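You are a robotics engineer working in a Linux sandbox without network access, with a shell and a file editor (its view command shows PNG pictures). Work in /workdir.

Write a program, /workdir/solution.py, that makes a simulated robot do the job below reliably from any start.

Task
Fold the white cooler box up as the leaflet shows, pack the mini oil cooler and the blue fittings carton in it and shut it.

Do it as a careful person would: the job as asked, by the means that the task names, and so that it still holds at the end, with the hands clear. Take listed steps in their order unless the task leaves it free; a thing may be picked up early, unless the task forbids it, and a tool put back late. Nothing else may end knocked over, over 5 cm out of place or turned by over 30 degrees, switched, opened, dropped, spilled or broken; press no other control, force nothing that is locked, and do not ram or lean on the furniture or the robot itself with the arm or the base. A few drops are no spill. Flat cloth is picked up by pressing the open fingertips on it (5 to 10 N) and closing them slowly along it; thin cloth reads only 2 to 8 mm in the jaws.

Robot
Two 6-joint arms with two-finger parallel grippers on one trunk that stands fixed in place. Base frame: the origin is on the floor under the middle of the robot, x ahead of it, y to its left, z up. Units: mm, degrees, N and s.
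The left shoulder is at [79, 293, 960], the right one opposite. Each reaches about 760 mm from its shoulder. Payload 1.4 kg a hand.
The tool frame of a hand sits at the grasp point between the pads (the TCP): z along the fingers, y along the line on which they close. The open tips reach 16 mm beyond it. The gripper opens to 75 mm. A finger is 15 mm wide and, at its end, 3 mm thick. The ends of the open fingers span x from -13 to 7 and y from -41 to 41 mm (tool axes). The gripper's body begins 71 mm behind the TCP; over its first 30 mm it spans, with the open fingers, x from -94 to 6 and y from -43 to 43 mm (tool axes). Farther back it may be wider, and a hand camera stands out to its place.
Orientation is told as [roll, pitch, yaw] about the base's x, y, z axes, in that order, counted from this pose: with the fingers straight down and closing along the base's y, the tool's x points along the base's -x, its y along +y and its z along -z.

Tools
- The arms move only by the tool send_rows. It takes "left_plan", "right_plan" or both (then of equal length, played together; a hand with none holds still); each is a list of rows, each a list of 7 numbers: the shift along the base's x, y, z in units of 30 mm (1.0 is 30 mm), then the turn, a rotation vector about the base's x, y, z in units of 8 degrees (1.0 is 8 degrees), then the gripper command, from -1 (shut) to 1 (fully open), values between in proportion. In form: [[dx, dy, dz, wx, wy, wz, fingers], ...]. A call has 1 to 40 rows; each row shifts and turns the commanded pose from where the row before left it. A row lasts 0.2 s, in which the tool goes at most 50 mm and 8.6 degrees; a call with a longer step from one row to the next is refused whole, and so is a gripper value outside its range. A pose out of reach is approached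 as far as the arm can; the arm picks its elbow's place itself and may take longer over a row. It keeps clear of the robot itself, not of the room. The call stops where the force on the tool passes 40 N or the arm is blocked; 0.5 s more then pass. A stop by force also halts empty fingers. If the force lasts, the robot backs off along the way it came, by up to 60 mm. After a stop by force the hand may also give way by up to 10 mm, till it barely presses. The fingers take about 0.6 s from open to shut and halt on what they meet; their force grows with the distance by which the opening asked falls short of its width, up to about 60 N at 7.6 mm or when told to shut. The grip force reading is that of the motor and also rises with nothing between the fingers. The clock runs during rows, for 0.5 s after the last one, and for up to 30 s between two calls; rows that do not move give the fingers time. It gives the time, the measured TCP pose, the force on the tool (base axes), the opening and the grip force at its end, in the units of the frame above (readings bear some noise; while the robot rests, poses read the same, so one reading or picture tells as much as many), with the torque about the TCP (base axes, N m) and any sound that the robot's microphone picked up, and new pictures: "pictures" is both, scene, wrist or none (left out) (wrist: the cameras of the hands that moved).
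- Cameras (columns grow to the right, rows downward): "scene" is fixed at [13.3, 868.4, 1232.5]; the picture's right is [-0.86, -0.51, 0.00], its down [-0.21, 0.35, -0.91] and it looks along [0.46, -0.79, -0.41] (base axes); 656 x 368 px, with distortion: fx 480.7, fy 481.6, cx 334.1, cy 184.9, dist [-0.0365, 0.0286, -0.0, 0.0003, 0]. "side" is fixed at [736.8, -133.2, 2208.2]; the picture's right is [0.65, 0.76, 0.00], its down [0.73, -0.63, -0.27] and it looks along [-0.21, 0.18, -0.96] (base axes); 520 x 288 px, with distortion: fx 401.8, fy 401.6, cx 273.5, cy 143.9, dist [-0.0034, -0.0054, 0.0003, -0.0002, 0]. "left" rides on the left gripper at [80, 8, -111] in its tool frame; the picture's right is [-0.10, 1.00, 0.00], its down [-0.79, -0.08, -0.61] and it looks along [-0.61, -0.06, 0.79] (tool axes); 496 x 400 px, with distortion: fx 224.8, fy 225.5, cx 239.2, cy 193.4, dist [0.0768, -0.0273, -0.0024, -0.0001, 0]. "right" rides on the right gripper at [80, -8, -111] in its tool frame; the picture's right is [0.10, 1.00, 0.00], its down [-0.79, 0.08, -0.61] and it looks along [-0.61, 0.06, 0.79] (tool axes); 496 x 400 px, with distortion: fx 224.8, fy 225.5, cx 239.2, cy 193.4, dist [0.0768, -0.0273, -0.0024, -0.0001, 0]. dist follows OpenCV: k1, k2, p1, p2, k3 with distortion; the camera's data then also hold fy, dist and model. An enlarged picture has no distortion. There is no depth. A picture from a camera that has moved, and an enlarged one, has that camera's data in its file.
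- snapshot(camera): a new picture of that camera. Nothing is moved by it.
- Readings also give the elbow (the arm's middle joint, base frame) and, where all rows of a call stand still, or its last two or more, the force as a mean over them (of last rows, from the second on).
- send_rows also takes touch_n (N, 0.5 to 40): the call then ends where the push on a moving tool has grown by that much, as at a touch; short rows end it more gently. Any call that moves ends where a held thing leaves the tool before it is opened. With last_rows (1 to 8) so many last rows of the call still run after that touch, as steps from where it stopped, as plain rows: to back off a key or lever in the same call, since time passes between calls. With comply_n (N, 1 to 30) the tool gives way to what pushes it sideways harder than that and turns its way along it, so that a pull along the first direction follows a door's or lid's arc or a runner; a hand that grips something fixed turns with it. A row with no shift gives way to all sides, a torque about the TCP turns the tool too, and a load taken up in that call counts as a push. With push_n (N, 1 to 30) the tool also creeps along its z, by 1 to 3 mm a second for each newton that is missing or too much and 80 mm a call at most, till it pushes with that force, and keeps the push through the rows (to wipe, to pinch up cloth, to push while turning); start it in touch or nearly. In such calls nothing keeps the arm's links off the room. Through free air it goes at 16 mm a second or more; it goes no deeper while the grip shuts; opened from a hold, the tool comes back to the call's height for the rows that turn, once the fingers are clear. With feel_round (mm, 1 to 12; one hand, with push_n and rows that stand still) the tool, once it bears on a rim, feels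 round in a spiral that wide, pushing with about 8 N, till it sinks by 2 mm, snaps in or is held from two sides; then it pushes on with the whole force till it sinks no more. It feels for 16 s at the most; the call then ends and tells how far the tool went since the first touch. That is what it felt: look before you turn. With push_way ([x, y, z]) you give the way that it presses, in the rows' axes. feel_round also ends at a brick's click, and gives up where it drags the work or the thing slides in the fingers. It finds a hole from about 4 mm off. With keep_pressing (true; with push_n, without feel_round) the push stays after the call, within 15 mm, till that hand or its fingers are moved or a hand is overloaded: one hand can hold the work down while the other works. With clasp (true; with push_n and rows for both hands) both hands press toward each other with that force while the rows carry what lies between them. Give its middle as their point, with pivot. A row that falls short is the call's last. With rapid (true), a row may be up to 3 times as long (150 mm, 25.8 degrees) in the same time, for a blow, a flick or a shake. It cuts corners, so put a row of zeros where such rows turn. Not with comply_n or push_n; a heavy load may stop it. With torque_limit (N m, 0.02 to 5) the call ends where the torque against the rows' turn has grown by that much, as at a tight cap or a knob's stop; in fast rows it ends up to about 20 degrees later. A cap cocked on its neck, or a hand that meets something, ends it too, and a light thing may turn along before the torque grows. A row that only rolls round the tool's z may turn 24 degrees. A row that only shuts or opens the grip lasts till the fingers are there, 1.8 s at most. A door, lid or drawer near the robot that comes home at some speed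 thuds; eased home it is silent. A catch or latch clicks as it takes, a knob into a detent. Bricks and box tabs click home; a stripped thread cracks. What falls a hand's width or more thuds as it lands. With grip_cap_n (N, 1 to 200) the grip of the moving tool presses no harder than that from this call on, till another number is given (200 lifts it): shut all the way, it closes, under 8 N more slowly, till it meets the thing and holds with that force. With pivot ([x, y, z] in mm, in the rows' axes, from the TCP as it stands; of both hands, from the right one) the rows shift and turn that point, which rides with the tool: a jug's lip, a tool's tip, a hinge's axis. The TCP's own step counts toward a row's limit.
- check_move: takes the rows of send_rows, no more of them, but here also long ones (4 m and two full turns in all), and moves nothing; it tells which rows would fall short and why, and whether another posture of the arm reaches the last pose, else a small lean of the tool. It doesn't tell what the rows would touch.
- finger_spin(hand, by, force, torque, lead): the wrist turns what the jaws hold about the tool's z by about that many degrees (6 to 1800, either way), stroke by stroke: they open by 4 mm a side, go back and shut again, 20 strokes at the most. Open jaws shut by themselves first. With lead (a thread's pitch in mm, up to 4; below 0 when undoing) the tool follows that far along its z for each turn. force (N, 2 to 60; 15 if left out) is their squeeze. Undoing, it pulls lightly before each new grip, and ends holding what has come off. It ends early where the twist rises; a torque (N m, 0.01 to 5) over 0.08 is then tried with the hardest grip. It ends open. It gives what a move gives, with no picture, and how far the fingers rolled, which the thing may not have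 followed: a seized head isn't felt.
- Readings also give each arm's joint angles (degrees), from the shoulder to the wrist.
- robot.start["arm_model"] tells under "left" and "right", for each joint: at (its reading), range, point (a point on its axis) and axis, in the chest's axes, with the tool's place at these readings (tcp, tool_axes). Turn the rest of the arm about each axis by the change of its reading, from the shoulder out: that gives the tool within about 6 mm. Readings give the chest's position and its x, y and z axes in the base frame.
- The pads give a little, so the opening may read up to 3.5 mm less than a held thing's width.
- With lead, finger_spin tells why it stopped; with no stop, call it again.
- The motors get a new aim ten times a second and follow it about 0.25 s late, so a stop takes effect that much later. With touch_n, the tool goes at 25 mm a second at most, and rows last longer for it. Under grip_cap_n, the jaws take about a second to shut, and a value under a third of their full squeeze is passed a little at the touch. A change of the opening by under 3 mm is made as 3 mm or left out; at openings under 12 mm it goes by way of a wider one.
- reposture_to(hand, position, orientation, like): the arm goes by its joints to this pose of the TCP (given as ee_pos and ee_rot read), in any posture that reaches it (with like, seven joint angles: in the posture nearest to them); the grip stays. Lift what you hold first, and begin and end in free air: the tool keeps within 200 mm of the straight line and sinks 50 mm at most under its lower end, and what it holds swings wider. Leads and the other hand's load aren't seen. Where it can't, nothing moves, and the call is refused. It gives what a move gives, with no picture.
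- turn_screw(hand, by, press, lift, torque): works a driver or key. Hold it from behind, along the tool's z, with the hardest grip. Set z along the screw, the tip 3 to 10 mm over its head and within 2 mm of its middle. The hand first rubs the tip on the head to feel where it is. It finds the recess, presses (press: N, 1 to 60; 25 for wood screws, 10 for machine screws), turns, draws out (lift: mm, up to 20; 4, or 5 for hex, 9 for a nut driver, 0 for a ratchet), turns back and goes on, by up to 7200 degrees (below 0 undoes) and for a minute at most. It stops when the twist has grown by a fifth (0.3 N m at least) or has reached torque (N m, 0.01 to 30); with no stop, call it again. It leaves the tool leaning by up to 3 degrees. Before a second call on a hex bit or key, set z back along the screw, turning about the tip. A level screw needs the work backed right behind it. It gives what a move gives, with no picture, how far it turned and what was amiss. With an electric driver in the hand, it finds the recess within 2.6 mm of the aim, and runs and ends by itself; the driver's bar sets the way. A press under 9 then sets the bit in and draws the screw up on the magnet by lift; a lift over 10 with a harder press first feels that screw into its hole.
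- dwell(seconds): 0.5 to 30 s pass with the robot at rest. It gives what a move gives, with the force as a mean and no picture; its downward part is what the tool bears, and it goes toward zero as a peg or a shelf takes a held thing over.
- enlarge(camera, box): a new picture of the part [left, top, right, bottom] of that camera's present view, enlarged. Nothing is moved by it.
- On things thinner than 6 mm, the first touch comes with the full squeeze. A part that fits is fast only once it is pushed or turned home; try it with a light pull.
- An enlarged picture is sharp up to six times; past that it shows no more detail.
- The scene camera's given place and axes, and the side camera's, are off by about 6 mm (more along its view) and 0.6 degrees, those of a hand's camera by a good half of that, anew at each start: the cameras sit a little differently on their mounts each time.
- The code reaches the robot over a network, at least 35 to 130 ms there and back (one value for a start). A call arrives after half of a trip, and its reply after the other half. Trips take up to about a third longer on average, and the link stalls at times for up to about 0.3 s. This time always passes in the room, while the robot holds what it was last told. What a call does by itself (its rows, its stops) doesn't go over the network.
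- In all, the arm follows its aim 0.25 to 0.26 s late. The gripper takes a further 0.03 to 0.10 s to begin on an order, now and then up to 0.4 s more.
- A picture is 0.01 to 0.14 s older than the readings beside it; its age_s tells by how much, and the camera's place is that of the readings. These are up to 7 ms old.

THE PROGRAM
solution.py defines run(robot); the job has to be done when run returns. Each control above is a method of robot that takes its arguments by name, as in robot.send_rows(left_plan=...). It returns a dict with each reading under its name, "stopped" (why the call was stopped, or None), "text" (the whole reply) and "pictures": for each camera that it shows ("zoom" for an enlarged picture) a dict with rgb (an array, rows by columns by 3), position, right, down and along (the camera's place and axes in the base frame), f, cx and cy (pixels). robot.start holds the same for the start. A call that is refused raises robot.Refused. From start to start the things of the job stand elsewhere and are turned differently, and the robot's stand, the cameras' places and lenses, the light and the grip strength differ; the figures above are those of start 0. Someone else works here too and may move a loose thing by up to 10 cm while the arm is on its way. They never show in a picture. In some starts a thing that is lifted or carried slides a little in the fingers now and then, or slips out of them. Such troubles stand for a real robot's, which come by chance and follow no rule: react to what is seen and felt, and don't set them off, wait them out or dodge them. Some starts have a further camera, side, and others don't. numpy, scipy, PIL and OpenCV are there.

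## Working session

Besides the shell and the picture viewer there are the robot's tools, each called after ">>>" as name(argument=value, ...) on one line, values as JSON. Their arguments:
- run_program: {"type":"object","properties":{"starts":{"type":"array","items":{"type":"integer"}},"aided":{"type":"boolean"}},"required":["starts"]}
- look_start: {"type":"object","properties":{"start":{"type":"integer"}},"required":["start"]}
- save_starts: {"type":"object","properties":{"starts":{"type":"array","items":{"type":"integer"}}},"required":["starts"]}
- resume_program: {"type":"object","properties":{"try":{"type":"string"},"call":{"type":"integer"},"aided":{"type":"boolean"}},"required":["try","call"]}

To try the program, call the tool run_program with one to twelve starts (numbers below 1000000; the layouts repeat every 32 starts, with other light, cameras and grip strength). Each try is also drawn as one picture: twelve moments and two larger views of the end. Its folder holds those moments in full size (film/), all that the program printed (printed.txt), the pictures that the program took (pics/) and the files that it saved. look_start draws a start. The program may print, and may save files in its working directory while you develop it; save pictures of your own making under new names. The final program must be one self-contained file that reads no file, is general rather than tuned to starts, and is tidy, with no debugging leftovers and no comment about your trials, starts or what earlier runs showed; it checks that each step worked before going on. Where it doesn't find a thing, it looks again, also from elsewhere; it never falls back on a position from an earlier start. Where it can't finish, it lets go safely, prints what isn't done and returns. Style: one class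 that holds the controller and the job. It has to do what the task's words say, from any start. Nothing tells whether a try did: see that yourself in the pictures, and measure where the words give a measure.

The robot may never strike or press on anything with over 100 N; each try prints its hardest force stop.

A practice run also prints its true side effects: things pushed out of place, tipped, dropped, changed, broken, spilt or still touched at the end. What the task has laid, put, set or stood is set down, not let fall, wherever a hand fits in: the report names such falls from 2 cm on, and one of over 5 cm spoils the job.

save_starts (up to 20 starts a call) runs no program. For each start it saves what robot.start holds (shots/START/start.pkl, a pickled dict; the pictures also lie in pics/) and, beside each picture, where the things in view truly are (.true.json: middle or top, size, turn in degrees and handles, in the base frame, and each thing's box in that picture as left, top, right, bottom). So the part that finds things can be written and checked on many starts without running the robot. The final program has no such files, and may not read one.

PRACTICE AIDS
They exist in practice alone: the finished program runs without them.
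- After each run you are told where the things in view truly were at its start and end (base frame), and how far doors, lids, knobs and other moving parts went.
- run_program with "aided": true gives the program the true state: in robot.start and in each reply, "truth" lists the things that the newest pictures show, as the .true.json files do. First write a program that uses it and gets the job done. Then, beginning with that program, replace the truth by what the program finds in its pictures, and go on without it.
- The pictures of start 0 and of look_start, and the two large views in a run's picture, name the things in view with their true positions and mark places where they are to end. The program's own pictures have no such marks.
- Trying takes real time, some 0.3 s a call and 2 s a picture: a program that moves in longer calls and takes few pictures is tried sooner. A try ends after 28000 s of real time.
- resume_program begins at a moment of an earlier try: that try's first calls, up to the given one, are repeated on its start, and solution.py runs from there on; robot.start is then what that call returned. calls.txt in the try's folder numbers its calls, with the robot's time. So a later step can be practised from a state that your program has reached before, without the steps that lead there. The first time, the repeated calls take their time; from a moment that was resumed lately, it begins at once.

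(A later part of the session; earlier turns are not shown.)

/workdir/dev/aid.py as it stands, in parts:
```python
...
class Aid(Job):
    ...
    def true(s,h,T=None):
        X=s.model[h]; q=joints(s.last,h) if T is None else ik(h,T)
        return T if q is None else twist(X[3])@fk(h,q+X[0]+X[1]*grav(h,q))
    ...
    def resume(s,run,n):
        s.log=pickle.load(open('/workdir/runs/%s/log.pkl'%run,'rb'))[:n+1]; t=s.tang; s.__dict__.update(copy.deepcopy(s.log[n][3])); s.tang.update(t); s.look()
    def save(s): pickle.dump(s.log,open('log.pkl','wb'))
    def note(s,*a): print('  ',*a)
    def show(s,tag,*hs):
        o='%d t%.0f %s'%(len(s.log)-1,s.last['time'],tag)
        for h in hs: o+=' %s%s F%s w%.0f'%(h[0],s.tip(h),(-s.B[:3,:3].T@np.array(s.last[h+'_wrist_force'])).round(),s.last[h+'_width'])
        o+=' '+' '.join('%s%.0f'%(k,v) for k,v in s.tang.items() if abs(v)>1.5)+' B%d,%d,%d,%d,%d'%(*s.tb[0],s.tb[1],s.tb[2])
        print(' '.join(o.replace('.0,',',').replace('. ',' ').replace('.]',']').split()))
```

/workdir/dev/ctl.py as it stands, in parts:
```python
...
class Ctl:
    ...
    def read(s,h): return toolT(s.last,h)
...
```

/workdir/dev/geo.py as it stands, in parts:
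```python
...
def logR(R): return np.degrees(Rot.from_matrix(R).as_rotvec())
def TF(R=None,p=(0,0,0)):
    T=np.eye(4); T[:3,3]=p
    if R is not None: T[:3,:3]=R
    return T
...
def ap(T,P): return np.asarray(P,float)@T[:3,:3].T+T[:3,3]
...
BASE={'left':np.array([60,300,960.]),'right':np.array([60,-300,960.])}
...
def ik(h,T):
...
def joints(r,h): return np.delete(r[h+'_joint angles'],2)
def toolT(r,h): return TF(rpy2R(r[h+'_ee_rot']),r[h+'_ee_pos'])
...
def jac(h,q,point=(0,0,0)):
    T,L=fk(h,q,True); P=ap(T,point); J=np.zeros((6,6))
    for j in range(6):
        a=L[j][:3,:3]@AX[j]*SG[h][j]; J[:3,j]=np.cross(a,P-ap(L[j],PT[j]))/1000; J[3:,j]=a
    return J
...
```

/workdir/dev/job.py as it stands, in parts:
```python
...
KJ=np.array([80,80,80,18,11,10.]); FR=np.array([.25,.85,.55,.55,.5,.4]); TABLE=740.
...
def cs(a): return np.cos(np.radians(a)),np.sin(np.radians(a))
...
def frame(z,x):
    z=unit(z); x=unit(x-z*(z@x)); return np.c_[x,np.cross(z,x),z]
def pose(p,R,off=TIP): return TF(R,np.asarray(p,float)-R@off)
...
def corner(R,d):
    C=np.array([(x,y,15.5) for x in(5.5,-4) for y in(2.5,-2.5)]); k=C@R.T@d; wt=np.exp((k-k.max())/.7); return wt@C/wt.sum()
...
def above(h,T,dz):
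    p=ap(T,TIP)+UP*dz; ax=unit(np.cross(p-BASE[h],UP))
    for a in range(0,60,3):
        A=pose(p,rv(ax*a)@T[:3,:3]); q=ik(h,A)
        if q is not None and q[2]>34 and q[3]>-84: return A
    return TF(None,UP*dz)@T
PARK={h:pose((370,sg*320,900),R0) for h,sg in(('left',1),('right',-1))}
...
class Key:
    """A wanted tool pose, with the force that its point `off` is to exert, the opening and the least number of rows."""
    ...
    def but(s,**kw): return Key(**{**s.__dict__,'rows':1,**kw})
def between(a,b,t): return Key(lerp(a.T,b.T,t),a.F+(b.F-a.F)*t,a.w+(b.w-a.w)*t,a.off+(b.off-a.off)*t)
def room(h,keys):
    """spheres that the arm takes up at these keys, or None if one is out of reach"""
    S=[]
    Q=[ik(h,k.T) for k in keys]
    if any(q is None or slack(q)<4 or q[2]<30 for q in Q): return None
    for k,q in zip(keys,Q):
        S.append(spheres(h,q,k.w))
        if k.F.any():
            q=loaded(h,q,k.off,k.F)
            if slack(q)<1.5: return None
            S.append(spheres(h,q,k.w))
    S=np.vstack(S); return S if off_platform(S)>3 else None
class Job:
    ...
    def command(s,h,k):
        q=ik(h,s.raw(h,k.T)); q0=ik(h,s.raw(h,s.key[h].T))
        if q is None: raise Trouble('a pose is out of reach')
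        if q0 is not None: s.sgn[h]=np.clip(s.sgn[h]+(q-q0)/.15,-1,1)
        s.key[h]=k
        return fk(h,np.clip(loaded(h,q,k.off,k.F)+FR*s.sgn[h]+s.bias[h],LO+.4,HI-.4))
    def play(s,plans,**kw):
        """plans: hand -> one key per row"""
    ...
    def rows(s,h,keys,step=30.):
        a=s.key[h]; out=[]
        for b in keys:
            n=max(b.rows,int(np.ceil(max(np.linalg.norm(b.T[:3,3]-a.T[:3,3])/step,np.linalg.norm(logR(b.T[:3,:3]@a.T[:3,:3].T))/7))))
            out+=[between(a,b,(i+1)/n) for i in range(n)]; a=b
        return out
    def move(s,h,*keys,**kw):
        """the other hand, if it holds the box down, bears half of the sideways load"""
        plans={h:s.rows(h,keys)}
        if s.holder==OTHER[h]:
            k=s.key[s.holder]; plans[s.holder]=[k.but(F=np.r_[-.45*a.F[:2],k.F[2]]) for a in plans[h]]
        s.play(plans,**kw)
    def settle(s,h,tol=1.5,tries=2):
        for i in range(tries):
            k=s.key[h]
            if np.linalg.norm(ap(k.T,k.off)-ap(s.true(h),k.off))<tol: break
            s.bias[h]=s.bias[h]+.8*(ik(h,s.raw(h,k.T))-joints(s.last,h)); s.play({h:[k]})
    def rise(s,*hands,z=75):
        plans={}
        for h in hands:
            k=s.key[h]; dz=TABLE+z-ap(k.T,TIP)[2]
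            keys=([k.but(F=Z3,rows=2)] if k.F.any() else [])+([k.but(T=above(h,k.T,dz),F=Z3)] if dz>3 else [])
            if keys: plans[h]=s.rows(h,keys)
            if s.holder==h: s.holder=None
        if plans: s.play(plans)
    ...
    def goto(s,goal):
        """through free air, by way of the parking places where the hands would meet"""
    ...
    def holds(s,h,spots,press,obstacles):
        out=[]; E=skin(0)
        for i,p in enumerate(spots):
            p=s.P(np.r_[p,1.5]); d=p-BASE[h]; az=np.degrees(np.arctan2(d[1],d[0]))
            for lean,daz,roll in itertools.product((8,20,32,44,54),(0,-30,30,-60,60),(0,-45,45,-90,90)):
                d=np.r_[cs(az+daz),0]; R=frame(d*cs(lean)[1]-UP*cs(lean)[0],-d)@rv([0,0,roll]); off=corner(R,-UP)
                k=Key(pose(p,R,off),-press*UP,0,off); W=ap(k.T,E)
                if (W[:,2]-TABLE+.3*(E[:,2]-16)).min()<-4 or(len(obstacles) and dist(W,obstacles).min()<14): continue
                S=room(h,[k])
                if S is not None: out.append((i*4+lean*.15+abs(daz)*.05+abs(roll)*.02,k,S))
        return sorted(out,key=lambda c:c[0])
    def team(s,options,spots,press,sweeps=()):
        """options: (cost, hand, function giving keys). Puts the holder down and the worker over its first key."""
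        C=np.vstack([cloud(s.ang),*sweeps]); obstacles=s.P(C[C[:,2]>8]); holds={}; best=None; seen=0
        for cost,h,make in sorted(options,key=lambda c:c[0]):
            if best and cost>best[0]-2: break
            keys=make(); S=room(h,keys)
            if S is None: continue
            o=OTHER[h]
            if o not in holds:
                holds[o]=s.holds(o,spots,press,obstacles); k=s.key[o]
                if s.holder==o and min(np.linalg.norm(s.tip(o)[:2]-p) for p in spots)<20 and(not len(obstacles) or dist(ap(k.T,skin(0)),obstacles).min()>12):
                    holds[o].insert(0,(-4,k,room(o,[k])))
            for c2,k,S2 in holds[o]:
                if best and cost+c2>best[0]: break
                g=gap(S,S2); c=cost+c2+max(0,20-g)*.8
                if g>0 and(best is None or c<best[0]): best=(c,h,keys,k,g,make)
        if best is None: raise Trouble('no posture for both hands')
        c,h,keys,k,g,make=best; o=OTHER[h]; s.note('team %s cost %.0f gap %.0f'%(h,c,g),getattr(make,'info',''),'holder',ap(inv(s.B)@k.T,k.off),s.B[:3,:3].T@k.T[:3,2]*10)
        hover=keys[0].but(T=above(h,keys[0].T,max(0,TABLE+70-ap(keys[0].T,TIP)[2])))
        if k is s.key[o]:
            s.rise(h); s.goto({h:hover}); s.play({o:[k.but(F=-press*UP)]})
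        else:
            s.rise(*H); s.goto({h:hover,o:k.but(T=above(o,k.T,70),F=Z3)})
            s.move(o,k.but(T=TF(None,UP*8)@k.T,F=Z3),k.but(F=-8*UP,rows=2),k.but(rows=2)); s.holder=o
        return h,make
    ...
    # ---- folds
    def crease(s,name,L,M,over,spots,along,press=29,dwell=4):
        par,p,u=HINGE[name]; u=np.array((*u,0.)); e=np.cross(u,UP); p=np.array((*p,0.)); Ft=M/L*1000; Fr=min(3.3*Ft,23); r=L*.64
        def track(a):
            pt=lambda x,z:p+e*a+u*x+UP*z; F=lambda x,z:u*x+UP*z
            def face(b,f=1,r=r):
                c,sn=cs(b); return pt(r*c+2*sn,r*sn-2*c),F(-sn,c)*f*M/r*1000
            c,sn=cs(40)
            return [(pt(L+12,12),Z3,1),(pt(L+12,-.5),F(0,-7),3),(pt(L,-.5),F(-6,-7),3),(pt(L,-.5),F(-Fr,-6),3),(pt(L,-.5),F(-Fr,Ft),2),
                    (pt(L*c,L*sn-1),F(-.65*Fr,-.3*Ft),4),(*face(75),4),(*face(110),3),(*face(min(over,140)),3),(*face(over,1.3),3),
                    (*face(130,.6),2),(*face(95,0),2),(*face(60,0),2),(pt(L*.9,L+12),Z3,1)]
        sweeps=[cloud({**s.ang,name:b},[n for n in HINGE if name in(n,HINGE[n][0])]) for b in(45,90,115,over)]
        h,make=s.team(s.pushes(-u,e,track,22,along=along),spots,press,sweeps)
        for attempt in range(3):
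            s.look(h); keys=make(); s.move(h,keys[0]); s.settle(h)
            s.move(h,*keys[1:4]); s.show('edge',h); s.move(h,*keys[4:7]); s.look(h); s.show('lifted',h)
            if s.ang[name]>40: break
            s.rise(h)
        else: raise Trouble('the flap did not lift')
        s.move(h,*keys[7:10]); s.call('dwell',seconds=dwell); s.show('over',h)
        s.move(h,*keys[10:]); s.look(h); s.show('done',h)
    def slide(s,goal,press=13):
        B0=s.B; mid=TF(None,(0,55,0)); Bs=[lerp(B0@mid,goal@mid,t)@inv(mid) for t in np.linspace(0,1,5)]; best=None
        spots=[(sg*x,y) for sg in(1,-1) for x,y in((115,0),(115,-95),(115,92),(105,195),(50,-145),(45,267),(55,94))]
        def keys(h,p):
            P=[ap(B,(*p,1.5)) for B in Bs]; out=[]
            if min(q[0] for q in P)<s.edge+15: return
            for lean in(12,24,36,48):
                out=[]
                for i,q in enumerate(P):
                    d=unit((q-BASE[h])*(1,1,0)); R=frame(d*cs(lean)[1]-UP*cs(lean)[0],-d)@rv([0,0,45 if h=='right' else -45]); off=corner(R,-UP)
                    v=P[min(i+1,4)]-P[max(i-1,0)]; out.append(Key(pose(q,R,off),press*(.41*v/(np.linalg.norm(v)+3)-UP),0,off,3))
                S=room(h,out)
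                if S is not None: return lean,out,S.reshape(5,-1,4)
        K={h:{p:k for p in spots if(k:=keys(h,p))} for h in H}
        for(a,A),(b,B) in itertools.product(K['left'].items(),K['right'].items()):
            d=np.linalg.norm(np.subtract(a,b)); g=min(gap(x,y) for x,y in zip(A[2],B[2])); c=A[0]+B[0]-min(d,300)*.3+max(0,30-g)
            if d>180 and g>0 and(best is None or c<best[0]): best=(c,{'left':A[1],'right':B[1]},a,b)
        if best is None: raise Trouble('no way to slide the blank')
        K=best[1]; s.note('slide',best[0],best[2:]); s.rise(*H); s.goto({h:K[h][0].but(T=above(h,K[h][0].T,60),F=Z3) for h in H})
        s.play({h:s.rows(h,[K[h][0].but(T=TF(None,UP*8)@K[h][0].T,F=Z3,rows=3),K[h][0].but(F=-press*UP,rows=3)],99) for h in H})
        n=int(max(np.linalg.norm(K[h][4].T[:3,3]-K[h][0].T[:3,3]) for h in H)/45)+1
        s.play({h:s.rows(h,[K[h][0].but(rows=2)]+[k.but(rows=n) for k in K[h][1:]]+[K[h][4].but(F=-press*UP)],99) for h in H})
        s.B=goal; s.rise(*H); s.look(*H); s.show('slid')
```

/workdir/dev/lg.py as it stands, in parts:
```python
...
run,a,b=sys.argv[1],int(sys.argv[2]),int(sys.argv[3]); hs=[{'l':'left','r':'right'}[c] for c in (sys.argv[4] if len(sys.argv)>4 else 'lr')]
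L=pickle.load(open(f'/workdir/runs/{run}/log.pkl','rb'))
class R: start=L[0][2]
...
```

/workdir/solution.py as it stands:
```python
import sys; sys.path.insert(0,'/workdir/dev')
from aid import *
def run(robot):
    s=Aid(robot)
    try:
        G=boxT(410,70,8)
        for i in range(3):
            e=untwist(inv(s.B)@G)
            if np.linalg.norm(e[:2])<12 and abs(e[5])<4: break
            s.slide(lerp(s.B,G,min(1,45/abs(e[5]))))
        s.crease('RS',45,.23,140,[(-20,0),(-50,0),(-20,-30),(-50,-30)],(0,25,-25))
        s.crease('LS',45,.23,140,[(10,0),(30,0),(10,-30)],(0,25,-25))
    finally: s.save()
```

```bash
cd /workdir
python3 - <<'E'
import re
p='dev/job.py'; t=open(p).read()
t=t.replace("""            s.move(o,k.but(T=TF(None,UP*8)@k.T,F=Z3),k.but(F=-8*UP,rows=2),k.but(rows=2)); s.holder=o""",
"""            s.play({o:s.rows(o,touch_down(k))}); s.holder=o""")
t=t.replace("def room(h,keys):","""def touch_down(k): return [k.but(T=TF(None,UP*8)@k.T,F=Z3),k.but(F=-2*UP,rows=3),k.but(rows=3)]
def room(h,keys):""")
t=t.replace("(pt(L+12,12),Z3,1),(pt(L+12,-.5),F(0,-7),3),(pt(L,-.5),F(-6,-7),3),(pt(L,-.5),F(-Fr,-6),3),","(pt(L+12,8),Z3,1),(pt(L+12,-.5),F(0,-6),4),(pt(L,-.5),F(-6,-7),4),(pt(L,-.5),F(-Fr,-6),3),")
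t=t.replace("""        s.play({h:s.rows(h,[K[h][0].but(T=TF(None,UP*8)@K[h][0].T,F=Z3,rows=3),K[h][0].but(F=-press*UP,rows=3)],99) for h in H})
""","""        s.play({h:s.rows(h,touch_down(K[h][0].but(F=-press*UP))) for h in H})
""")
t=t.replace("""+[K[h][4].but(F=-press*UP)],99) for h in H})
""",""",99) for h in H})
        for i in range(3):
            s.note([(K[h][4].T[:3,3]-s.true(h)[:3,3]).round() for h in H],[s.exerted(h).round() for h in H])
            if max(np.linalg.norm(ap(K[h][4].T,TIP)-ap(s.true(h),TIP)) for h in H)<6: break
            s.play({h:s.rows(h,[K[h][4].but(F=np.r_[np.clip(s.exerted(h)[:2],-.7*press,.7*press),-press],rows=4)]) for h in H})
        s.play({h:s.rows(h,[s.key[h].but(T=s.true(h),F=-press*UP,rows=2)],99) for h in H})
""")
t=t.replace("press*(.41*v/","press*(.5*v/").replace("def slide(s,goal,press=13)","def slide(s,goal,press=14)")
t=t.replace("    def settle(s,h,","""    def exerted(s,h):
        k=s.key[h]; J=jac(h,joints(s.last,h),k.off)[:3]
        return k.F+np.linalg.solve(J/KJ@J.T*1000,ap(k.T,k.off)-ap(s.true(h),k.off))
    def settle(s,h,""")
open(p,'w').write(t)
E
ANG="dict(RS=80,LS=80)" python3 dev/dry.py 10 | tail -4
```

```text
   [array([22., -1., 21.]), array([27., 20., 49.])] [array([ 1., -0., -0.]), array([1., 0., 4.])]
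   team left cost 16 gap 20 (15, 20, 1, -25) holder [-20.    0.    1.5] [ 2.6  2.2 -9.4]
   team right cost 14 gap 19 (20, 0, -1, -25) holder [10.  -0.   1.5] [-1.3 -6.8 -7.2]
dry ok 33 calls, sim 80 s, cpu 16 s
```

>>> run_program(starts=[10], aided=true)

```text
start 10: the program crashed; ended at 47 s after 19 calls; force stops 0; side effects: parcel is still touched; picture: runs/024_start10/film.png
truly, at the start (base frame, mm): white cooler box middle [433.0, -16.0, 741.0], turned -72.0 degrees; mini oil cooler middle [583.0, -263.0, 753.0], turned 40.0 degrees; white cooler box inside top [435.0, -15.0, 743.0], turned -72.0 degrees; blue fittings carton middle [413.0, -254.0, 753.0], turned 122.0 degrees; folded blue t-shirt middle [482.0, 516.0, 769.0], turned -89.0 degrees; folded blue t-shirt middle [490.0, 507.0, 749.0], turned -91.0 degrees; white cooler box right front ear middle [377.0, -154.0, 741.0], turned to -0.0 degrees (shut 90.0, open 0.0); white cooler box inner wall middle [295.0, -61.0, 741.0], turned to 0.0 degrees (shut 90.0, open 0.0); white cooler box wall top middle [319.0, -53.0, 741.0], turned to -0.0 degrees (shut 90.0, open 0.0); white cooler box right side middle [469.0, -124.0, 741.0], turned to 0.0 degrees (shut 90.0, open 0.0); white cooler box front wall middle [344.0, -45.0, 741.0], turned to -0.0 degrees (shut 90.0, open 0.0); white cooler box left side middle [397.0, 93.0, 741.0], turned to 0.0 degrees (shut 90.0, open 0.0); white cooler box left back ear middle [486.0, 122.0, 741.0], turned to 0.0 degrees (shut 90.0, open 0.0); white cooler box left front ear middle [306.0, 62.0, 741.0], turned to -0.0 degrees (shut 90.0, open 0.0); white cooler box right back ear middle [558.0, -94.0, 741.0], turned to 0.0 degrees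 (shut 90.0, open 0.0); white cooler box left lid wing middle [577.0, 142.0, 741.0], turned to 0.0 degrees (shut 90.0, open 0.0)
truly, at the end (base frame, mm): white cooler box middle [419.0, 78.0, 741.0], turned 6.0 degrees; mini oil cooler middle [583.0, -263.0, 753.0], turned 40.0 degrees; white cooler box inside top [419.0, 80.0, 743.0], turned 6.0 degrees; blue fittings carton middle [413.0, -254.0, 753.0], turned 122.0 degrees; white cooler box left side middle [306.0, 66.0, 742.0], turned to 0.2 degrees (shut 90.0, open 0.0); white cooler box right side middle [533.0, 91.0, 742.0], turned to 0.0 degrees (shut 90.0, open 0.0); white cooler box front wall middle [430.0, -16.0, 742.0], turned to 0.0 degrees (shut 90.0, open 0.0); white cooler box back wall middle [409.0, 172.0, 741.0], turned to 0.0 degrees (shut 90.0, open 0.0); white cooler box right back ear middle [522.0, 184.0, 742.0], turned to 0.1 degrees (shut 90.0, open 0.0); white cooler box wall top middle [432.0, -41.0, 742.0], turned to -0.1 degrees (shut 90.0, open 0.0); white cooler box left front ear middle [317.0, -30.0, 742.0], turned to 0.2 degrees (shut 90.0, open 0.0); white cooler box left back ear middle [296.0, 159.0, 742.0], turned to 0.1 degrees (shut 90.0, open 0.0); white cooler box inner wall middle [435.0, -67.0, 742.0], turned to 0.1 degrees (shut 90.0, open 0.0); white cooler box right front ear middle [543.0, -6.0, 742.0], turned to 0.1 degrees (shut 90.0, open 0.0); white cooler box right lid wing middle [502.0, 275.0, 742.0], turned to 0.2 degrees (shut 90.0, open 0.0); white cooler box lid middle [399.0, 260.0, 742.0], turned to -0.0 degrees (shut 90.0, open 0.0)
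truly, parts that move: white cooler box right front ear turns from 90 (shut) to 0 (open) degrees: -0 at the start, -0.1 to 0.2 on the way, 0.1 at the end; white cooler box inner wall turns from 90 (shut) to 0 (open) degrees: 0 at the start, 0 to 0.2 on the way, 0.1 at the end; white cooler box wall top turns from 90 (shut) to 0 (open) degrees: -0 at the start, -0.2 to -0 on the way, -0.1 at the end; white cooler box right side turns from 90 (shut) to 0 (open) degrees: 0 at the start, -0.1 to 0 on the way, 0 at the end; white cooler box front wall turns from 90 (shut) to 0 (open) degrees: -0 at the start, -0 to 0.2 on the way, 0 at the end; white cooler box left side turns from 90 (shut) to 0 (open) degrees: 0 at the start, 0 to 0.2 on the way, 0.2 at the end; white cooler box left back ear turns from 90 (shut) to 0 (open) degrees: 0 at the start, 0 to 0.1 on the way, 0.1 at the end; white cooler box left front ear turns from 90 (shut) to 0 (open) degrees: -0 at the start, -0 to 0.2 on the way, 0.2 at the end
   slide -66.0 ((-105, 195), (115, -95))
   [array([-15.,   0.,   2.]), array([29., 13.,  1.])] [array([-11.,   3.,  -7.]), array([ 11.,   7., -18.])]
   [array([-6., -5.,  2.]), array([-15.,  -6.,  -1.])] [array([-12.,   3., -11.]), array([  6.,   5., -11.])]
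   [array([-5., -5.,  3.]), array([-21.,  -9.,   0.])] [array([-12.,   2., -10.]), array([ 0.,  2., -8.])]
8 t18 slid B432,33,742,-30,0
   slide -66.0 ((-45, 267), (50, -145))
   [array([-12.,  -6.,   2.]), array([22.,  7.,  2.])] [array([-11.,  -1.,  -6.]), array([  9.,   7., -17.])]
   [array([-2., -5.,  3.]), array([ 5., -1.,  0.])] [array([-11.,  -2.,  -9.]), array([ 10.,   7., -15.])]
   [array([ 1., -3.,  2.]), array([-12.,  -9.,  -0.])] [array([-10.,  -2., -11.]), array([  6.,   4., -11.])]
16 t34 slid B419,78,742,6,0
   team left cost 18 gap 22 (15, 28, 1, -25) holder [-20.   -0.    1.5] [ 2.5  2.3 -9.4]
Traceback (most recent call last):
  File "solution.py", line 11, in run
    s.crease('RS',45,.23,140,[(-20,0),(-50,0),(-20,-30),(-50,-30)],(0,25,-25))
    ~~~~~~~~^^^^^^^^^^^^^^^^^^^^^^^^^^^^^^^^^^^^^^^^^^^^^^^^^^^^^^^^^^^^^^^^^^
  File "/workdir/dev/job.py", line 214, in crease
    s.look(h); keys=make(); s.move(h,keys[0]); s.settle(h)
                            ~~~~~~^^^^^^^^^^^
  File "/workdir/dev/job.py", line 111, in move
    s.play(plans,**kw)
    ~~~~~~^^^^^^^^^^^^
  File "/workdir/dev/job.py", line 99, in play
    if r['stopped'] or short: raise Trouble(r['stopped'] or short[0])
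                              ^^^^^^^^^^^^^^^^^^^^^^^^^^^^^^^^^^^^^^^
job.Trouble: stopped in row 1 (right hand): the arm was blocked (hand on something outside); the commanded pose is now the measured one
```

```bash
cd /workdir; python3 - <<'E'
import sys,pickle; sys.path.insert(0,'/workdir/dev')
from aid import *
import ctl
def rep(run,idx,new):
  L=pickle.load(open(f'runs/{run}/log.pkl','rb'))
  for i in idx:
    e=L[i]; r=e[2]; c=e[3]['cmd'] if new else e[3]; o=f'{run} {i} {e[0]} {[k for k in e[1] if "plan" in k]} '
    for h in H:
        T=toolT(r,h); qc=ik(h,c[h]); o+=' %s d%s a%.0f dq%s F%s'%(h[0],(c[h][:3,3]-T[:3,3]).round(),np.linalg.norm(logR(c[h][:3,:3]@T[:3,:3].T)),(qc-joints(r,h)).round() if qc is not None else '',np.round(r[h+'_wrist_force']))
    print(' '.join(o.replace('. ',' ').replace('.]',']').split()),r['stopped'])
rep('024_start10',[18,19],1)
rep('019_start10',range(14,24),0)
E
```

```text
024_start10 18 send_rows ['right_plan'] l d[-3 -3 -4] a1 dq[ 0 1 -1 1 -0 0] F[-1 0 -1] r d[-79 -78 -99] a22 dq[-0 11 5 6 -6 2] F[-4 -3 32] None
024_start10 19 send_rows ['left_plan', 'right_plan'] l d[ -5 -3 -63] a1 dq[ 0 4 6 -9 -0 1] F[-1 0 0] r d[ -88 -84 -111] a25 dq[-0 11 5 7 -8 2] F[ 1 -0 1] stopped in row 1 (right hand): the arm was blocked (hand on something outside); the commanded pose is now the measured one
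019_start10 14 send_rows ['right_plan'] l d[-54 47 -56] a15 dq[ 0 8 4 1 7 -1] F[-1 1 33] r d[-0 3 -9] a1 dq[ 0 2 -2 0 1 1] F[-1 -0 0] None
019_start10 15 send_rows ['right_plan'] l d[-54 47 -56] a15 dq[ 0 8 4 1 7 -1] F[-1 2 33] r d[-13 -7 -36] a4 dq[ 0 4 -0 0 1 0] F[-5 -2 8] None
019_start10 16 send_rows ['right_plan', 'left_plan'] l d[-37 37 -54] a11 dq[ 0 7 3 -1 7 0] F[-3 3 32] r d[-49 18 -26] a9 dq[ 3 2 2 3 -3 2] F[ 7 -3 6] None
019_start10 17 send_rows ['right_plan', 'left_plan'] l d[-16 29 -50] a8 dq[ 0 7 2 -4 7 1] F[-5 4 31] r d[-85 41 -19] a17 dq[ 5 3 1 7 -10 4] F[12 -8 5] None
019_start10 18 send_rows ['right_plan', 'left_plan'] l d[-16 29 -50] a8 dq[ 0 7 2 -4 7 1] F[-6 4 32] r d[-72 55 13] a15 dq[ 5 -1 2 4 -12 4] F[11 -8 -0] None
019_start10 19 send_rows ['right_plan', 'left_plan'] l d[-15 29 -50] a8 dq[ 0 7 2 -5 7 1] F[-6 6 32] r d[-88 45 1] a18 dq[ 5 0 2 8 -12 4] F[ 8 -9 0] None
019_start10 20 send_rows ['right_plan', 'left_plan'] l d[-15 28 -50] a8 dq[ 0 7 2 -5 7 1] F[-6 4 31] r d[-85 48 -4] a18 dq[ 5 2 0 7 -13 4] F[ 7 -11 0] None
019_start10 21 send_rows ['right_plan', 'left_plan'] l d[-14 28 -49] a8 dq[ 0 7 2 -5 7 1] F[-6 4 32] r d[-84 50 0] a18 dq[ 5 1 0 7 -13 4] F[10 -8 -0] None
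019_start10 22 send_rows ['right_plan', 'left_plan'] l d[-14 28 -50] a8 dq[ 0 7 2 -5 7 1] F[-5 6 34] r d[-84 52 3] a18 dq[ 5 0 2 6 -13 4] F[ 7 -11 -0] None
019_start10 23 send_rows ['right_plan', 'left_plan'] l d[-13 28 -49] a8 dq[ 0 7 2 -5 7 1] F[-6 5 31] r d[-85 54 15] a18 dq[ 6 -1 2 7 -13 4] F[ 9 -10 0] None
```

```bash
cd /workdir; cat > solution.py <<'E'
import sys; sys.path.insert(0,'/workdir/dev')
from aid import *
def run(robot):
    s=Aid(robot); s.resume('024_start10',17); h='right'
    s.play({'left':s.rows('left',[Key(PARK['left'])])})
    for p,lean,az in(((400,76),20,48),((470,76),44,40),((440,0),10,40),((400,0),40,90),((400,-40),0,40)):
        d=np.r_[cs(az),0]; R=frame(d*cs(lean)[1]-UP*cs(lean)[0],-d); k=Key(pose((*p,743),R),-16*UP); o=''
        s.goto({h:k.but(T=above(h,k.T,50),F=Z3)}); s.play({h:s.rows(h,touch_down(k))})
        for f in range(19,40,2):
            try:
                s.play({h:[k.but(F=-f*UP)]*3}); T=toolT(s.last,h); c=s.cmd[h]
                o=' f%d d%.0f a%.0f dq%s F%.0f'%(f,np.linalg.norm(c[:3,3]-T[:3,3]),np.linalg.norm(logR(c[:3,:3]@T[:3,:3].T)),ik(h,c)-joints(s.last,h),np.linalg.norm(s.last[h+'_wrist_force']))
            except Trouble as e:
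                o+=' THEN '+str(e)[:70]; s.cmd[h]=toolT(s.last,h); s.key[h]=Key(s.true(h)); break
        print(p,lean,o); s.rise(h)
E
```

```text
(no output)
```

>>> resume_program(try="024_start10", call=17, aided=true)

```text
start 10: the program crashed; ended at 83 s after 25 calls; force stops 1, the hardest at 40 N; side effects: none; picture: runs/025_start10/film.png
truly, at the start (base frame, mm): white cooler box middle [433.0, -16.0, 741.0], turned -72.0 degrees; mini oil cooler middle [583.0, -263.0, 753.0], turned 40.0 degrees; white cooler box inside top [435.0, -15.0, 743.0], turned -72.0 degrees; blue fittings carton middle [413.0, -254.0, 753.0], turned 122.0 degrees; folded blue t-shirt middle [482.0, 516.0, 769.0], turned -89.0 degrees; folded blue t-shirt middle [490.0, 507.0, 749.0], turned -91.0 degrees; white cooler box right front ear middle [377.0, -154.0, 741.0], turned to -0.0 degrees (shut 90.0, open 0.0); white cooler box inner wall middle [295.0, -61.0, 741.0], turned to 0.0 degrees (shut 90.0, open 0.0); white cooler box wall top middle [319.0, -53.0, 741.0], turned to -0.0 degrees (shut 90.0, open 0.0); white cooler box right side middle [469.0, -124.0, 741.0], turned to 0.0 degrees (shut 90.0, open 0.0); white cooler box front wall middle [344.0, -45.0, 741.0], turned to -0.0 degrees (shut 90.0, open 0.0); white cooler box left side middle [397.0, 93.0, 741.0], turned to 0.0 degrees (shut 90.0, open 0.0); white cooler box left back ear middle [486.0, 122.0, 741.0], turned to 0.0 degrees (shut 90.0, open 0.0); white cooler box left front ear middle [306.0, 62.0, 741.0], turned to -0.0 degrees (shut 90.0, open 0.0); white cooler box right back ear middle [558.0, -94.0, 741.0], turned to 0.0 degrees (shut 90.0, open 0.0); white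 cooler box left lid wing middle [577.0, 142.0, 741.0], turned to 0.0 degrees (shut 90.0, open 0.0)
truly, at the end (base frame, mm): white cooler box middle [421.0, 79.0, 742.0], turned 7.0 degrees; mini oil cooler middle [583.0, -263.0, 753.0], turned 40.0 degrees; white cooler box inside top [421.0, 81.0, 743.0], turned 7.0 degrees; blue fittings carton middle [413.0, -254.0, 753.0], turned 122.0 degrees; white cooler box front wall middle [432.0, -14.0, 742.0], turned to 0.1 degrees (shut 90.0, open 0.0); white cooler box wall top middle [435.0, -40.0, 742.0], turned to 0.3 degrees (shut 90.0, open 0.0); white cooler box inner wall middle [438.0, -65.0, 742.0], turned to 0.1 degrees (shut 90.0, open 0.0); white cooler box left front ear middle [319.0, -30.0, 742.0], turned to 0.3 degrees (shut 90.0, open 0.0); white cooler box left side middle [308.0, 66.0, 742.0], turned to 0.2 degrees (shut 90.0, open 0.0); white cooler box right front ear middle [545.0, -4.0, 742.0], turned to 0.2 degrees (shut 90.0, open 0.0); white cooler box right side middle [535.0, 92.0, 742.0], turned to 0.1 degrees (shut 90.0, open 0.0); white cooler box lid flap middle [391.0, 345.0, 742.0], turned to -0.0 degrees (shut 90.0, open 0.0); white cooler box lid middle [400.0, 261.0, 742.0], turned to 0.1 degrees (shut 90.0, open 0.0); white cooler box back wall middle [410.0, 173.0, 742.0], turned to -0.1 degrees (shut 90.0, open 0.0); white cooler box left back ear middle [297.0, 159.0, 742.0], turned to 0.1 degrees (shut 90.0, open 0.0); white cooler box left lid wing middle [297.0, 252.0, 742.0], turned to 0.3 degrees (shut 90.0, open 0.0)
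truly, parts that move: white cooler box right front ear turns from 90 (shut) to 0 (open) degrees: -0 at the start, -0.1 to 0.2 on the way, 0.2 at the end; white cooler box inner wall turns from 90 (shut) to 0 (open) degrees: 0 at the start, 0 to 0.2 on the way, 0.1 at the end; white cooler box wall top turns from 90 (shut) to 0 (open) degrees: -0 at the start, -0.2 to 0.3 on the way, 0.3 at the end; white cooler box right side turns from 90 (shut) to 0 (open) degrees: 0 at the start, -0.1 to 0.1 on the way, 0.1 at the end; white cooler box front wall turns from 90 (shut) to 0 (open) degrees: -0 at the start, -0 to 0.2 on the way, 0.1 at the end; white cooler box left side turns from 90 (shut) to 0 (open) degrees: 0 at the start, 0 to 0.2 on the way, 0.2 at the end; white cooler box left back ear turns from 90 (shut) to 0 (open) degrees: 0 at the start, 0 to 0.1 on the way, 0.1 at the end; white cooler box left front ear turns from 90 (shut) to 0 (open) degrees: -0 at the start, -0 to 0.3 on the way, 0.3 at the end
(400, 76) 20  f27 d125 a17 dq[-0.1  9.9  4.8  2.4 -0.   0.4] F30 THEN stopped in row 3 (right hand): the arm was blocked (hand on something 
(470, 76) 44  f19 d137 a20 dq[-0.2  8.4  3.1  8.7  0.2  0.2] F32 THEN stopped in row 3 (right hand): the arm was blocked (hand on something 
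(440, 0) 10  f25 d91 a8 dq[-0.4  6.9  6.7 -5.4 -0.6 -0.1] F29 THEN stopped in row 3 (right hand): the arm was blocked (hand on something 
Traceback (most recent call last):
  File "solution.py", line 8, in run
    s.goto({h:k.but(T=above(h,k.T,50),F=Z3)}); s.play({h:s.rows(h,touch_down(k))})
                                               ~~~~~~^^^^^^^^^^^^^^^^^^^^^^^^^^^^^
  File "/workdir/dev/job.py", line 99, in play
    if r['stopped'] or short: raise Trouble(r['stopped'] or short[0])
                              ^^^^^^^^^^^^^^^^^^^^^^^^^^^^^^^^^^^^^^^
job.Trouble: stopped in row 4 (right hand): the force on the tool passed its limit at 40 N (the readings are from after the stop); the commanded pose is now the measured one
```

```bash
cd /workdir; python3 - <<'E'
import sys,pickle,glob; sys.path.insert(0,'/workdir/dev')
from aid import *
out=[]
for f in sorted(glob.glob('runs/*/log.pkl')):
  try: L=pickle.load(open(f,'rb'))
  except Exception as e: continue
  for i,e in enumerate(L):
    if len(e)<4 or not e[3] or e[0]!='send_rows': continue
    r=e[2]; c=e[3].get('cmd',e[3])
    for h in H:
        if h+'_plan' not in e[1] or h not in c: continue
        T=toolT(r,h); qc=ik(h,c[h]); F=np.linalg.norm(r[h+'_wrist_force']); d=np.linalg.norm(c[h][:3,3]-T[:3,3])
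        if r['stopped'] and h in r['stopped']: print(f[5:8],i,r['stopped'][:75])
        if not r['stopped'] and qc is not None and (F>29 or d>100): out.append((f[5:8],i,h[0],round(F),round(d),round(np.linalg.norm(logR(c[h][:3,:3]@T[:3,:3].T))),(qc-joints(r,h)).round().astype(int).tolist(),len(e[1][h+'_plan'])))
seen=set()
for o in out:
    k=(o[0],o[2],o[3]//2,o[4]//10)
    if k not in seen: seen.add(k); print(*o)
E
```

```text
011 21 stopped in row 9 (left hand): the force on the tool changed by as much as w
019 33 stopped in row 4 (right hand): the arm was blocked (hand on something outsi
019 37 stopped in row 3 (right hand): the arm was blocked (hand on something outsi
019 38 stopped in row 6 (right hand): the arm was blocked (hand on something outsi
019 39 stopped in row 2 (left hand): the arm was blocked (arm near the other arm);
020 24 stopped in row 4 (left hand): the force on the tool passed its limit at 40 
020 25 stopped in row 2 (left hand): the force on the tool passed its limit at 40 
023 14 stopped in row 5 (right hand): the force on the tool passed its limit at 40
024 19 stopped in row 1 (right hand): the arm was blocked (hand on something outsi
014 3 l 31 94 14 [1, 8, 3, 1, 8, -1] 5
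015 3 l 30 94 14 [1, 8, 3, 1, 8, -1] 5
016 3 l 30 94 14 [1, 8, 3, 1, 8, -1] 5
017 8 r 26 102 15 [-3, 8, 3, -3, 12, -1] 3
017 12 r 25 107 16 [4, 7, 5, 3, -7, 1] 3
019 13 l 34 91 15 [0, 8, 4, 1, 7, -1] 4
019 16 l 33 75 11 [0, 7, 3, -1, 7, 0] 3
019 17 l 32 59 8 [0, 7, 2, -4, 7, 1] 3
019 18 l 33 60 8 [0, 7, 2, -4, 7, 1] 3
019 22 l 35 59 8 [0, 7, 2, -5, 7, 1] 2
019 23 r 14 102 18 [6, -1, 2, 7, -13, 4] 2
019 25 l 31 56 8 [0, 7, 2, -5, 7, 1] 2
019 36 r 14 138 18 [1, 14, -1, 4, -3, 1] 3
019 56 r 1 110 5 [1, 7, 11, -14, 3, 0] 18
021 8 r 30 99 10 [0, 10, 4, -5, 5, 0] 1
021 13 r 29 94 12 [0, 9, 4, -4, 8, 1] 2
024 4 l 16 102 20 [0, 4, 4, 12, 4, -2] 4
024 18 r 32 149 22 [0, 11, 5, 6, -6, 2] 11
```

```bash
cd /workdir; python3 - <<'E'
import sys,pickle,glob; sys.path.insert(0,'/workdir/dev')
from aid import *
L=pickle.load(open('runs/019_start10/log.pkl','rb'))
for i in list(range(31,39)):
    e=L[i]; r=e[2]; c=e[3]; h='right'; T=toolT(r,h)
    print(i,e[0],[(k[0],len(v)) for k,v in e[1].items() if 'plan' in k],'FF',e[4]['F'][h],'F',np.round(r.get(h+'_wrist_force')),'d',(c[h][:3,3]-T[:3,3]).round(),'q',joints(r,h).round(),(r['stopped'] or '')[:30], np.abs(np.array(e[1].get('right_plan',[[0]*7]))[:,:3].sum(0)*30).round())
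E
```

```text
31 send_rows [('r', 3)] FF [0. 0. 0.] F [-0. -1. -1.] d [3. 5. 7.] q [43. 81. 22. 70. 90. -0.]  [18.  5. 62.]
32 send_rows [('r', 2)] FF [ 0.  0. -8.] F [ 0.  1. 12.] d [-14. -13. -40.] q [44. 81. 23. 68. 90. -0.]  [12. 12. 43.]
33 send_rows [('r', 4)] FF [  0.   0. -30.] F [1. 2. 2.] d [ -52.  -48. -115.] q [44. 80. 24. 69. 90. -0.] stopped in row 4 (right hand): [40. 39. 77.]
34 send_rows [('l', 18)] FF [  0.   0. -30.] F [2. 1. 5.] d [-3. -3. -4.] q [44. 80. 23. 68. 90. -0.]  [0 0 0]
35 send_rows [('l', 5)] FF [  0.   0. -30.] F [1. 2. 3.] d [-3. -3. -4.] q [44. 80. 23. 68. 90. -0.]  [0 0 0]
36 send_rows [('l', 3), ('r', 3)] FF [ -2.6   1.8 -30. ] F [-1. -2. 14.] d [ -67.  -41. -113.] q [44. 77. 30. 64. 90. -0.]  [ 63.  35. 107.]
37 send_rows [('l', 3), ('r', 3)] FF [ -5.6   3.8 -30. ] F [1. 1. 4.] d [ -76.  -19. -101.] q [44. 84. 18. 73. 90. -0.] stopped in row 3 (right hand): [ 86.  28. 109.]
38 send_rows [('l', 29), ('r', 29)] FF [ -5.6   3.8 -30. ] F [-0. -1.  2.] d [ -79.  -20. -110.] q [44. 83. 18. 73. 91. -0.] stopped in row 6 (right hand): [ 76.  19. 105.]
```

```bash
cd /workdir; python3 - <<'E'
p='dev/job.py'; t=open(p).read()
t=t.replace("[k.but(T=TF(None,UP*8)@k.T,F=Z3),k.but(F=-2*UP,rows=3),k.but(rows=3)]","[k.but(T=TF(None,UP*14)@k.T,F=Z3),k.but(F=-1.5*UP,rows=4),k.but(rows=3)]")
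open(p,'w').write(t)
E
cat > solution.py <<'E'
import sys; sys.path.insert(0,'/workdir/dev')
from aid import *
def run(robot):
    s=Aid(robot); s.resume('024_start10',17)
    for h,cases in (('left',(((400,76),20,-40),((440,200),8,-15),((400,50),40,-70))),('right',(((400,-40),0,40),((400,0),35,70)))):
      o=OTHER[h]; s.play({o:s.rows(o,[Key(PARK[o])])})
      for p,lean,az in cases:
        d=np.r_[cs(az),0]; R=frame(d*cs(lean)[1]-UP*cs(lean)[0],-d); off=corner(R,-UP); k=Key(pose((*p,743),R,off),-18*UP,0,off); o=''
        s.goto({h:k.but(T=above(h,k.T,50),F=Z3)}); s.play({h:s.rows(h,touch_down(k))})
        for f in range(21,44,2):
            try:
                s.play({h:[k.but(F=-f*UP)]*4}); T=toolT(s.last,h); c=s.cmd[h]; u=' %d:%.0f'%(f,np.linalg.norm(s.last[h+'_wrist_force']))
                o+=u; z=' d%.0f a%.0f dq%s'%(np.linalg.norm(c[:3,3]-T[:3,3]),np.linalg.norm(logR(c[:3,:3]@T[:3,:3].T)),ik(h,c)-joints(s.last,h))
            except Trouble as e:
                o+=z+' THEN '+str(e)[10:60]; s.cmd[h]=toolT(s.last,h); s.key[h]=Key(s.true(h)); break
        print(h,p,lean,o); s.rise(h)
E
```

```text
(no output)
```

>>> resume_program(try="024_start10", call=17, aided=true)

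```text
start 10: the program ran to its end; ended at 130 s after 53 calls; force stops 3, the hardest at 41 N; side effects: none; picture: runs/026_start10/film.png
truly, at the start (base frame, mm): white cooler box middle [433.0, -16.0, 741.0], turned -72.0 degrees; mini oil cooler middle [583.0, -263.0, 753.0], turned 40.0 degrees; white cooler box inside top [435.0, -15.0, 743.0], turned -72.0 degrees; blue fittings carton middle [413.0, -254.0, 753.0], turned 122.0 degrees; folded blue t-shirt middle [482.0, 516.0, 769.0], turned -89.0 degrees; folded blue t-shirt middle [490.0, 507.0, 749.0], turned -91.0 degrees; white cooler box right front ear middle [377.0, -154.0, 741.0], turned to -0.0 degrees (shut 90.0, open 0.0); white cooler box inner wall middle [295.0, -61.0, 741.0], turned to 0.0 degrees (shut 90.0, open 0.0); white cooler box wall top middle [319.0, -53.0, 741.0], turned to -0.0 degrees (shut 90.0, open 0.0); white cooler box right side middle [469.0, -124.0, 741.0], turned to 0.0 degrees (shut 90.0, open 0.0); white cooler box front wall middle [344.0, -45.0, 741.0], turned to -0.0 degrees (shut 90.0, open 0.0); white cooler box left side middle [397.0, 93.0, 741.0], turned to 0.0 degrees (shut 90.0, open 0.0); white cooler box left back ear middle [486.0, 122.0, 741.0], turned to 0.0 degrees (shut 90.0, open 0.0); white cooler box left front ear middle [306.0, 62.0, 741.0], turned to -0.0 degrees (shut 90.0, open 0.0); white cooler box right back ear middle [558.0, -94.0, 741.0], turned to 0.0 degrees (shut 90.0, open 0.0); white cooler box left lid wing middle [577.0, 142.0, 741.0], turned to 0.0 degrees (shut 90.0, open 0.0)
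truly, at the end (base frame, mm): white cooler box middle [424.0, 75.0, 742.0], turned 6.0 degrees; mini oil cooler middle [583.0, -263.0, 753.0], turned 40.0 degrees; white cooler box inside top [423.0, 77.0, 743.0], turned 6.0 degrees; blue fittings carton middle [413.0, -254.0, 753.0], turned 122.0 degrees; white cooler box front wall middle [434.0, -19.0, 742.0], turned to 0.3 degrees (shut 90.0, open 0.0); white cooler box wall top middle [437.0, -44.0, 742.0], turned to 1.3 degrees (shut 90.0, open 0.0); white cooler box left front ear middle [321.0, -34.0, 742.0], turned to 0.3 degrees (shut 90.0, open 0.0); white cooler box inner wall middle [440.0, -70.0, 743.0], turned to 0.1 degrees (shut 90.0, open 0.0); white cooler box left side middle [310.0, 62.0, 742.0], turned to 0.2 degrees (shut 90.0, open 0.0); white cooler box lid flap middle [394.0, 341.0, 742.0], turned to 0.0 degrees (shut 90.0, open 0.0); white cooler box right front ear middle [548.0, -8.0, 742.0], turned to 0.2 degrees (shut 90.0, open 0.0); white cooler box lid middle [403.0, 257.0, 742.0], turned to 0.0 degrees (shut 90.0, open 0.0); white cooler box right side middle [537.0, 88.0, 742.0], turned to 0.1 degrees (shut 90.0, open 0.0); white cooler box back wall middle [413.0, 169.0, 742.0], turned to -0.1 degrees (shut 90.0, open 0.0); white cooler box left lid wing middle [299.0, 248.0, 742.0], turned to 0.3 degrees (shut 90.0, open 0.0); white cooler box left back ear middle [300.0, 155.0, 742.0], turned to 0.1 degrees (shut 90.0, open 0.0)
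truly, parts that move: white cooler box right front ear turns from 90 (shut) to 0 (open) degrees: -0 at the start, -0 to 0.2 on the way, 0.2 at the end; white cooler box inner wall turns from 90 (shut) to 0 (open) degrees: 0 at the start, 0 to 0.2 on the way, 0.1 at the end; white cooler box wall top turns from 90 (shut) to 0 (open) degrees: -0 at the start, -0.1 to 1.3 on the way, 1.3 at the end; white cooler box right side turns from 90 (shut) to 0 (open) degrees: 0 at the start, 0 to 0.1 on the way, 0.1 at the end; white cooler box front wall turns from 90 (shut) to 0 (open) degrees: -0 at the start, -0.2 to 0.3 on the way, 0.3 at the end; white cooler box left side turns from 90 (shut) to 0 (open) degrees: 0 at the start, 0 to 0.2 on the way, 0.2 at the end; white cooler box left back ear turns from 90 (shut) to 0 (open) degrees: 0 at the start, 0 to 0.1 on the way, 0.1 at the end; white cooler box left front ear turns from 90 (shut) to 0 (open) degrees: -0 at the start, -0 to 0.3 on the way, 0.3 at the end
left (400, 76) 20  21:27 23:28 25:30 27:29 29:32 31:34 33:37 35:39 d114 a17 dq[ 0.1 10.1  5.1  1.9  0.3 -0.2] THEN  row 2 (left hand): the force on the tool passed i
left (440, 200) 8  21:29 23:30 25:31 27:33 29:35 31:35 33:38 d79 a7 dq[ 0.5  8.2  5.  -6.   0.4  1. ] THEN  row 3 (left hand): the arm was blocked (hand on s
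left (400, 50) 40  21:31 23:31 25:34 27:37 d124 a23 dq[ 0.6  7.6  3.3 11.   7.1 -0.5] THEN  row 3 (left hand): the force on the tool passed i
right (400, -40) 0  21:23 23:25 25:24 27:27 29:29 31:30 33:31 35:34 d98 a9 dq[-0.1 11.   2.9 -5.  -0.8  0.7] THEN  row 3 (right hand): the arm was blocked (hand on 
right (400, 0) 35  21:32 23:32 25:34 27:38 d131 a22 dq[ 0.4  8.1  4.6  8.7  5.6 -0.3] THEN  row 3 (right hand): the force on the tool passed
```

```bash
cd /workdir
python3 - <<'E'
p='dev/job.py'; t=open(p).read()
t=t.replace("+FR*s.sgn[h]+s.bias[h]","+FR*s.sgn[h]*max(0,1-np.linalg.norm(k.F)/14)+s.bias[h]")
t=t.replace("k=Key(pose(p,R,off),-press*UP,0,off); W=ap(k.T,E)","k=Key(pose(p,R,off),-min(press,13500/np.linalg.norm((p-BASE[h])[:2]))*UP,0,off); W=ap(k.T,E)")
t=t.replace("s.play({o:[k.but(F=-press*UP)]})","s.play({o:[k.but(F=-min(press,13500/np.linalg.norm((k.T[:3,3]-BASE[o])[:2]))*UP)]})")
t=t.replace("press=29,dwell=4","press=28,dwell=4")
open(p,'w').write(t)
E
cat > solution.py <<'E'
import sys; sys.path.insert(0,'/workdir/dev')
from aid import *
def run(robot):
    s=Aid(robot); s.resume('024_start10',16)
    try:
        s.crease('RS',45,.23,140,[(-20,0),(-50,0),(-20,-30),(-50,-30)],(0,25,-25))
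        s.crease('LS',45,.23,140,[(10,0),(30,0),(10,-30)],(0,25,-25))
    except Trouble as e: print('TROUBLE',e)
    finally: s.save()
E
```

```text
(no output)
```

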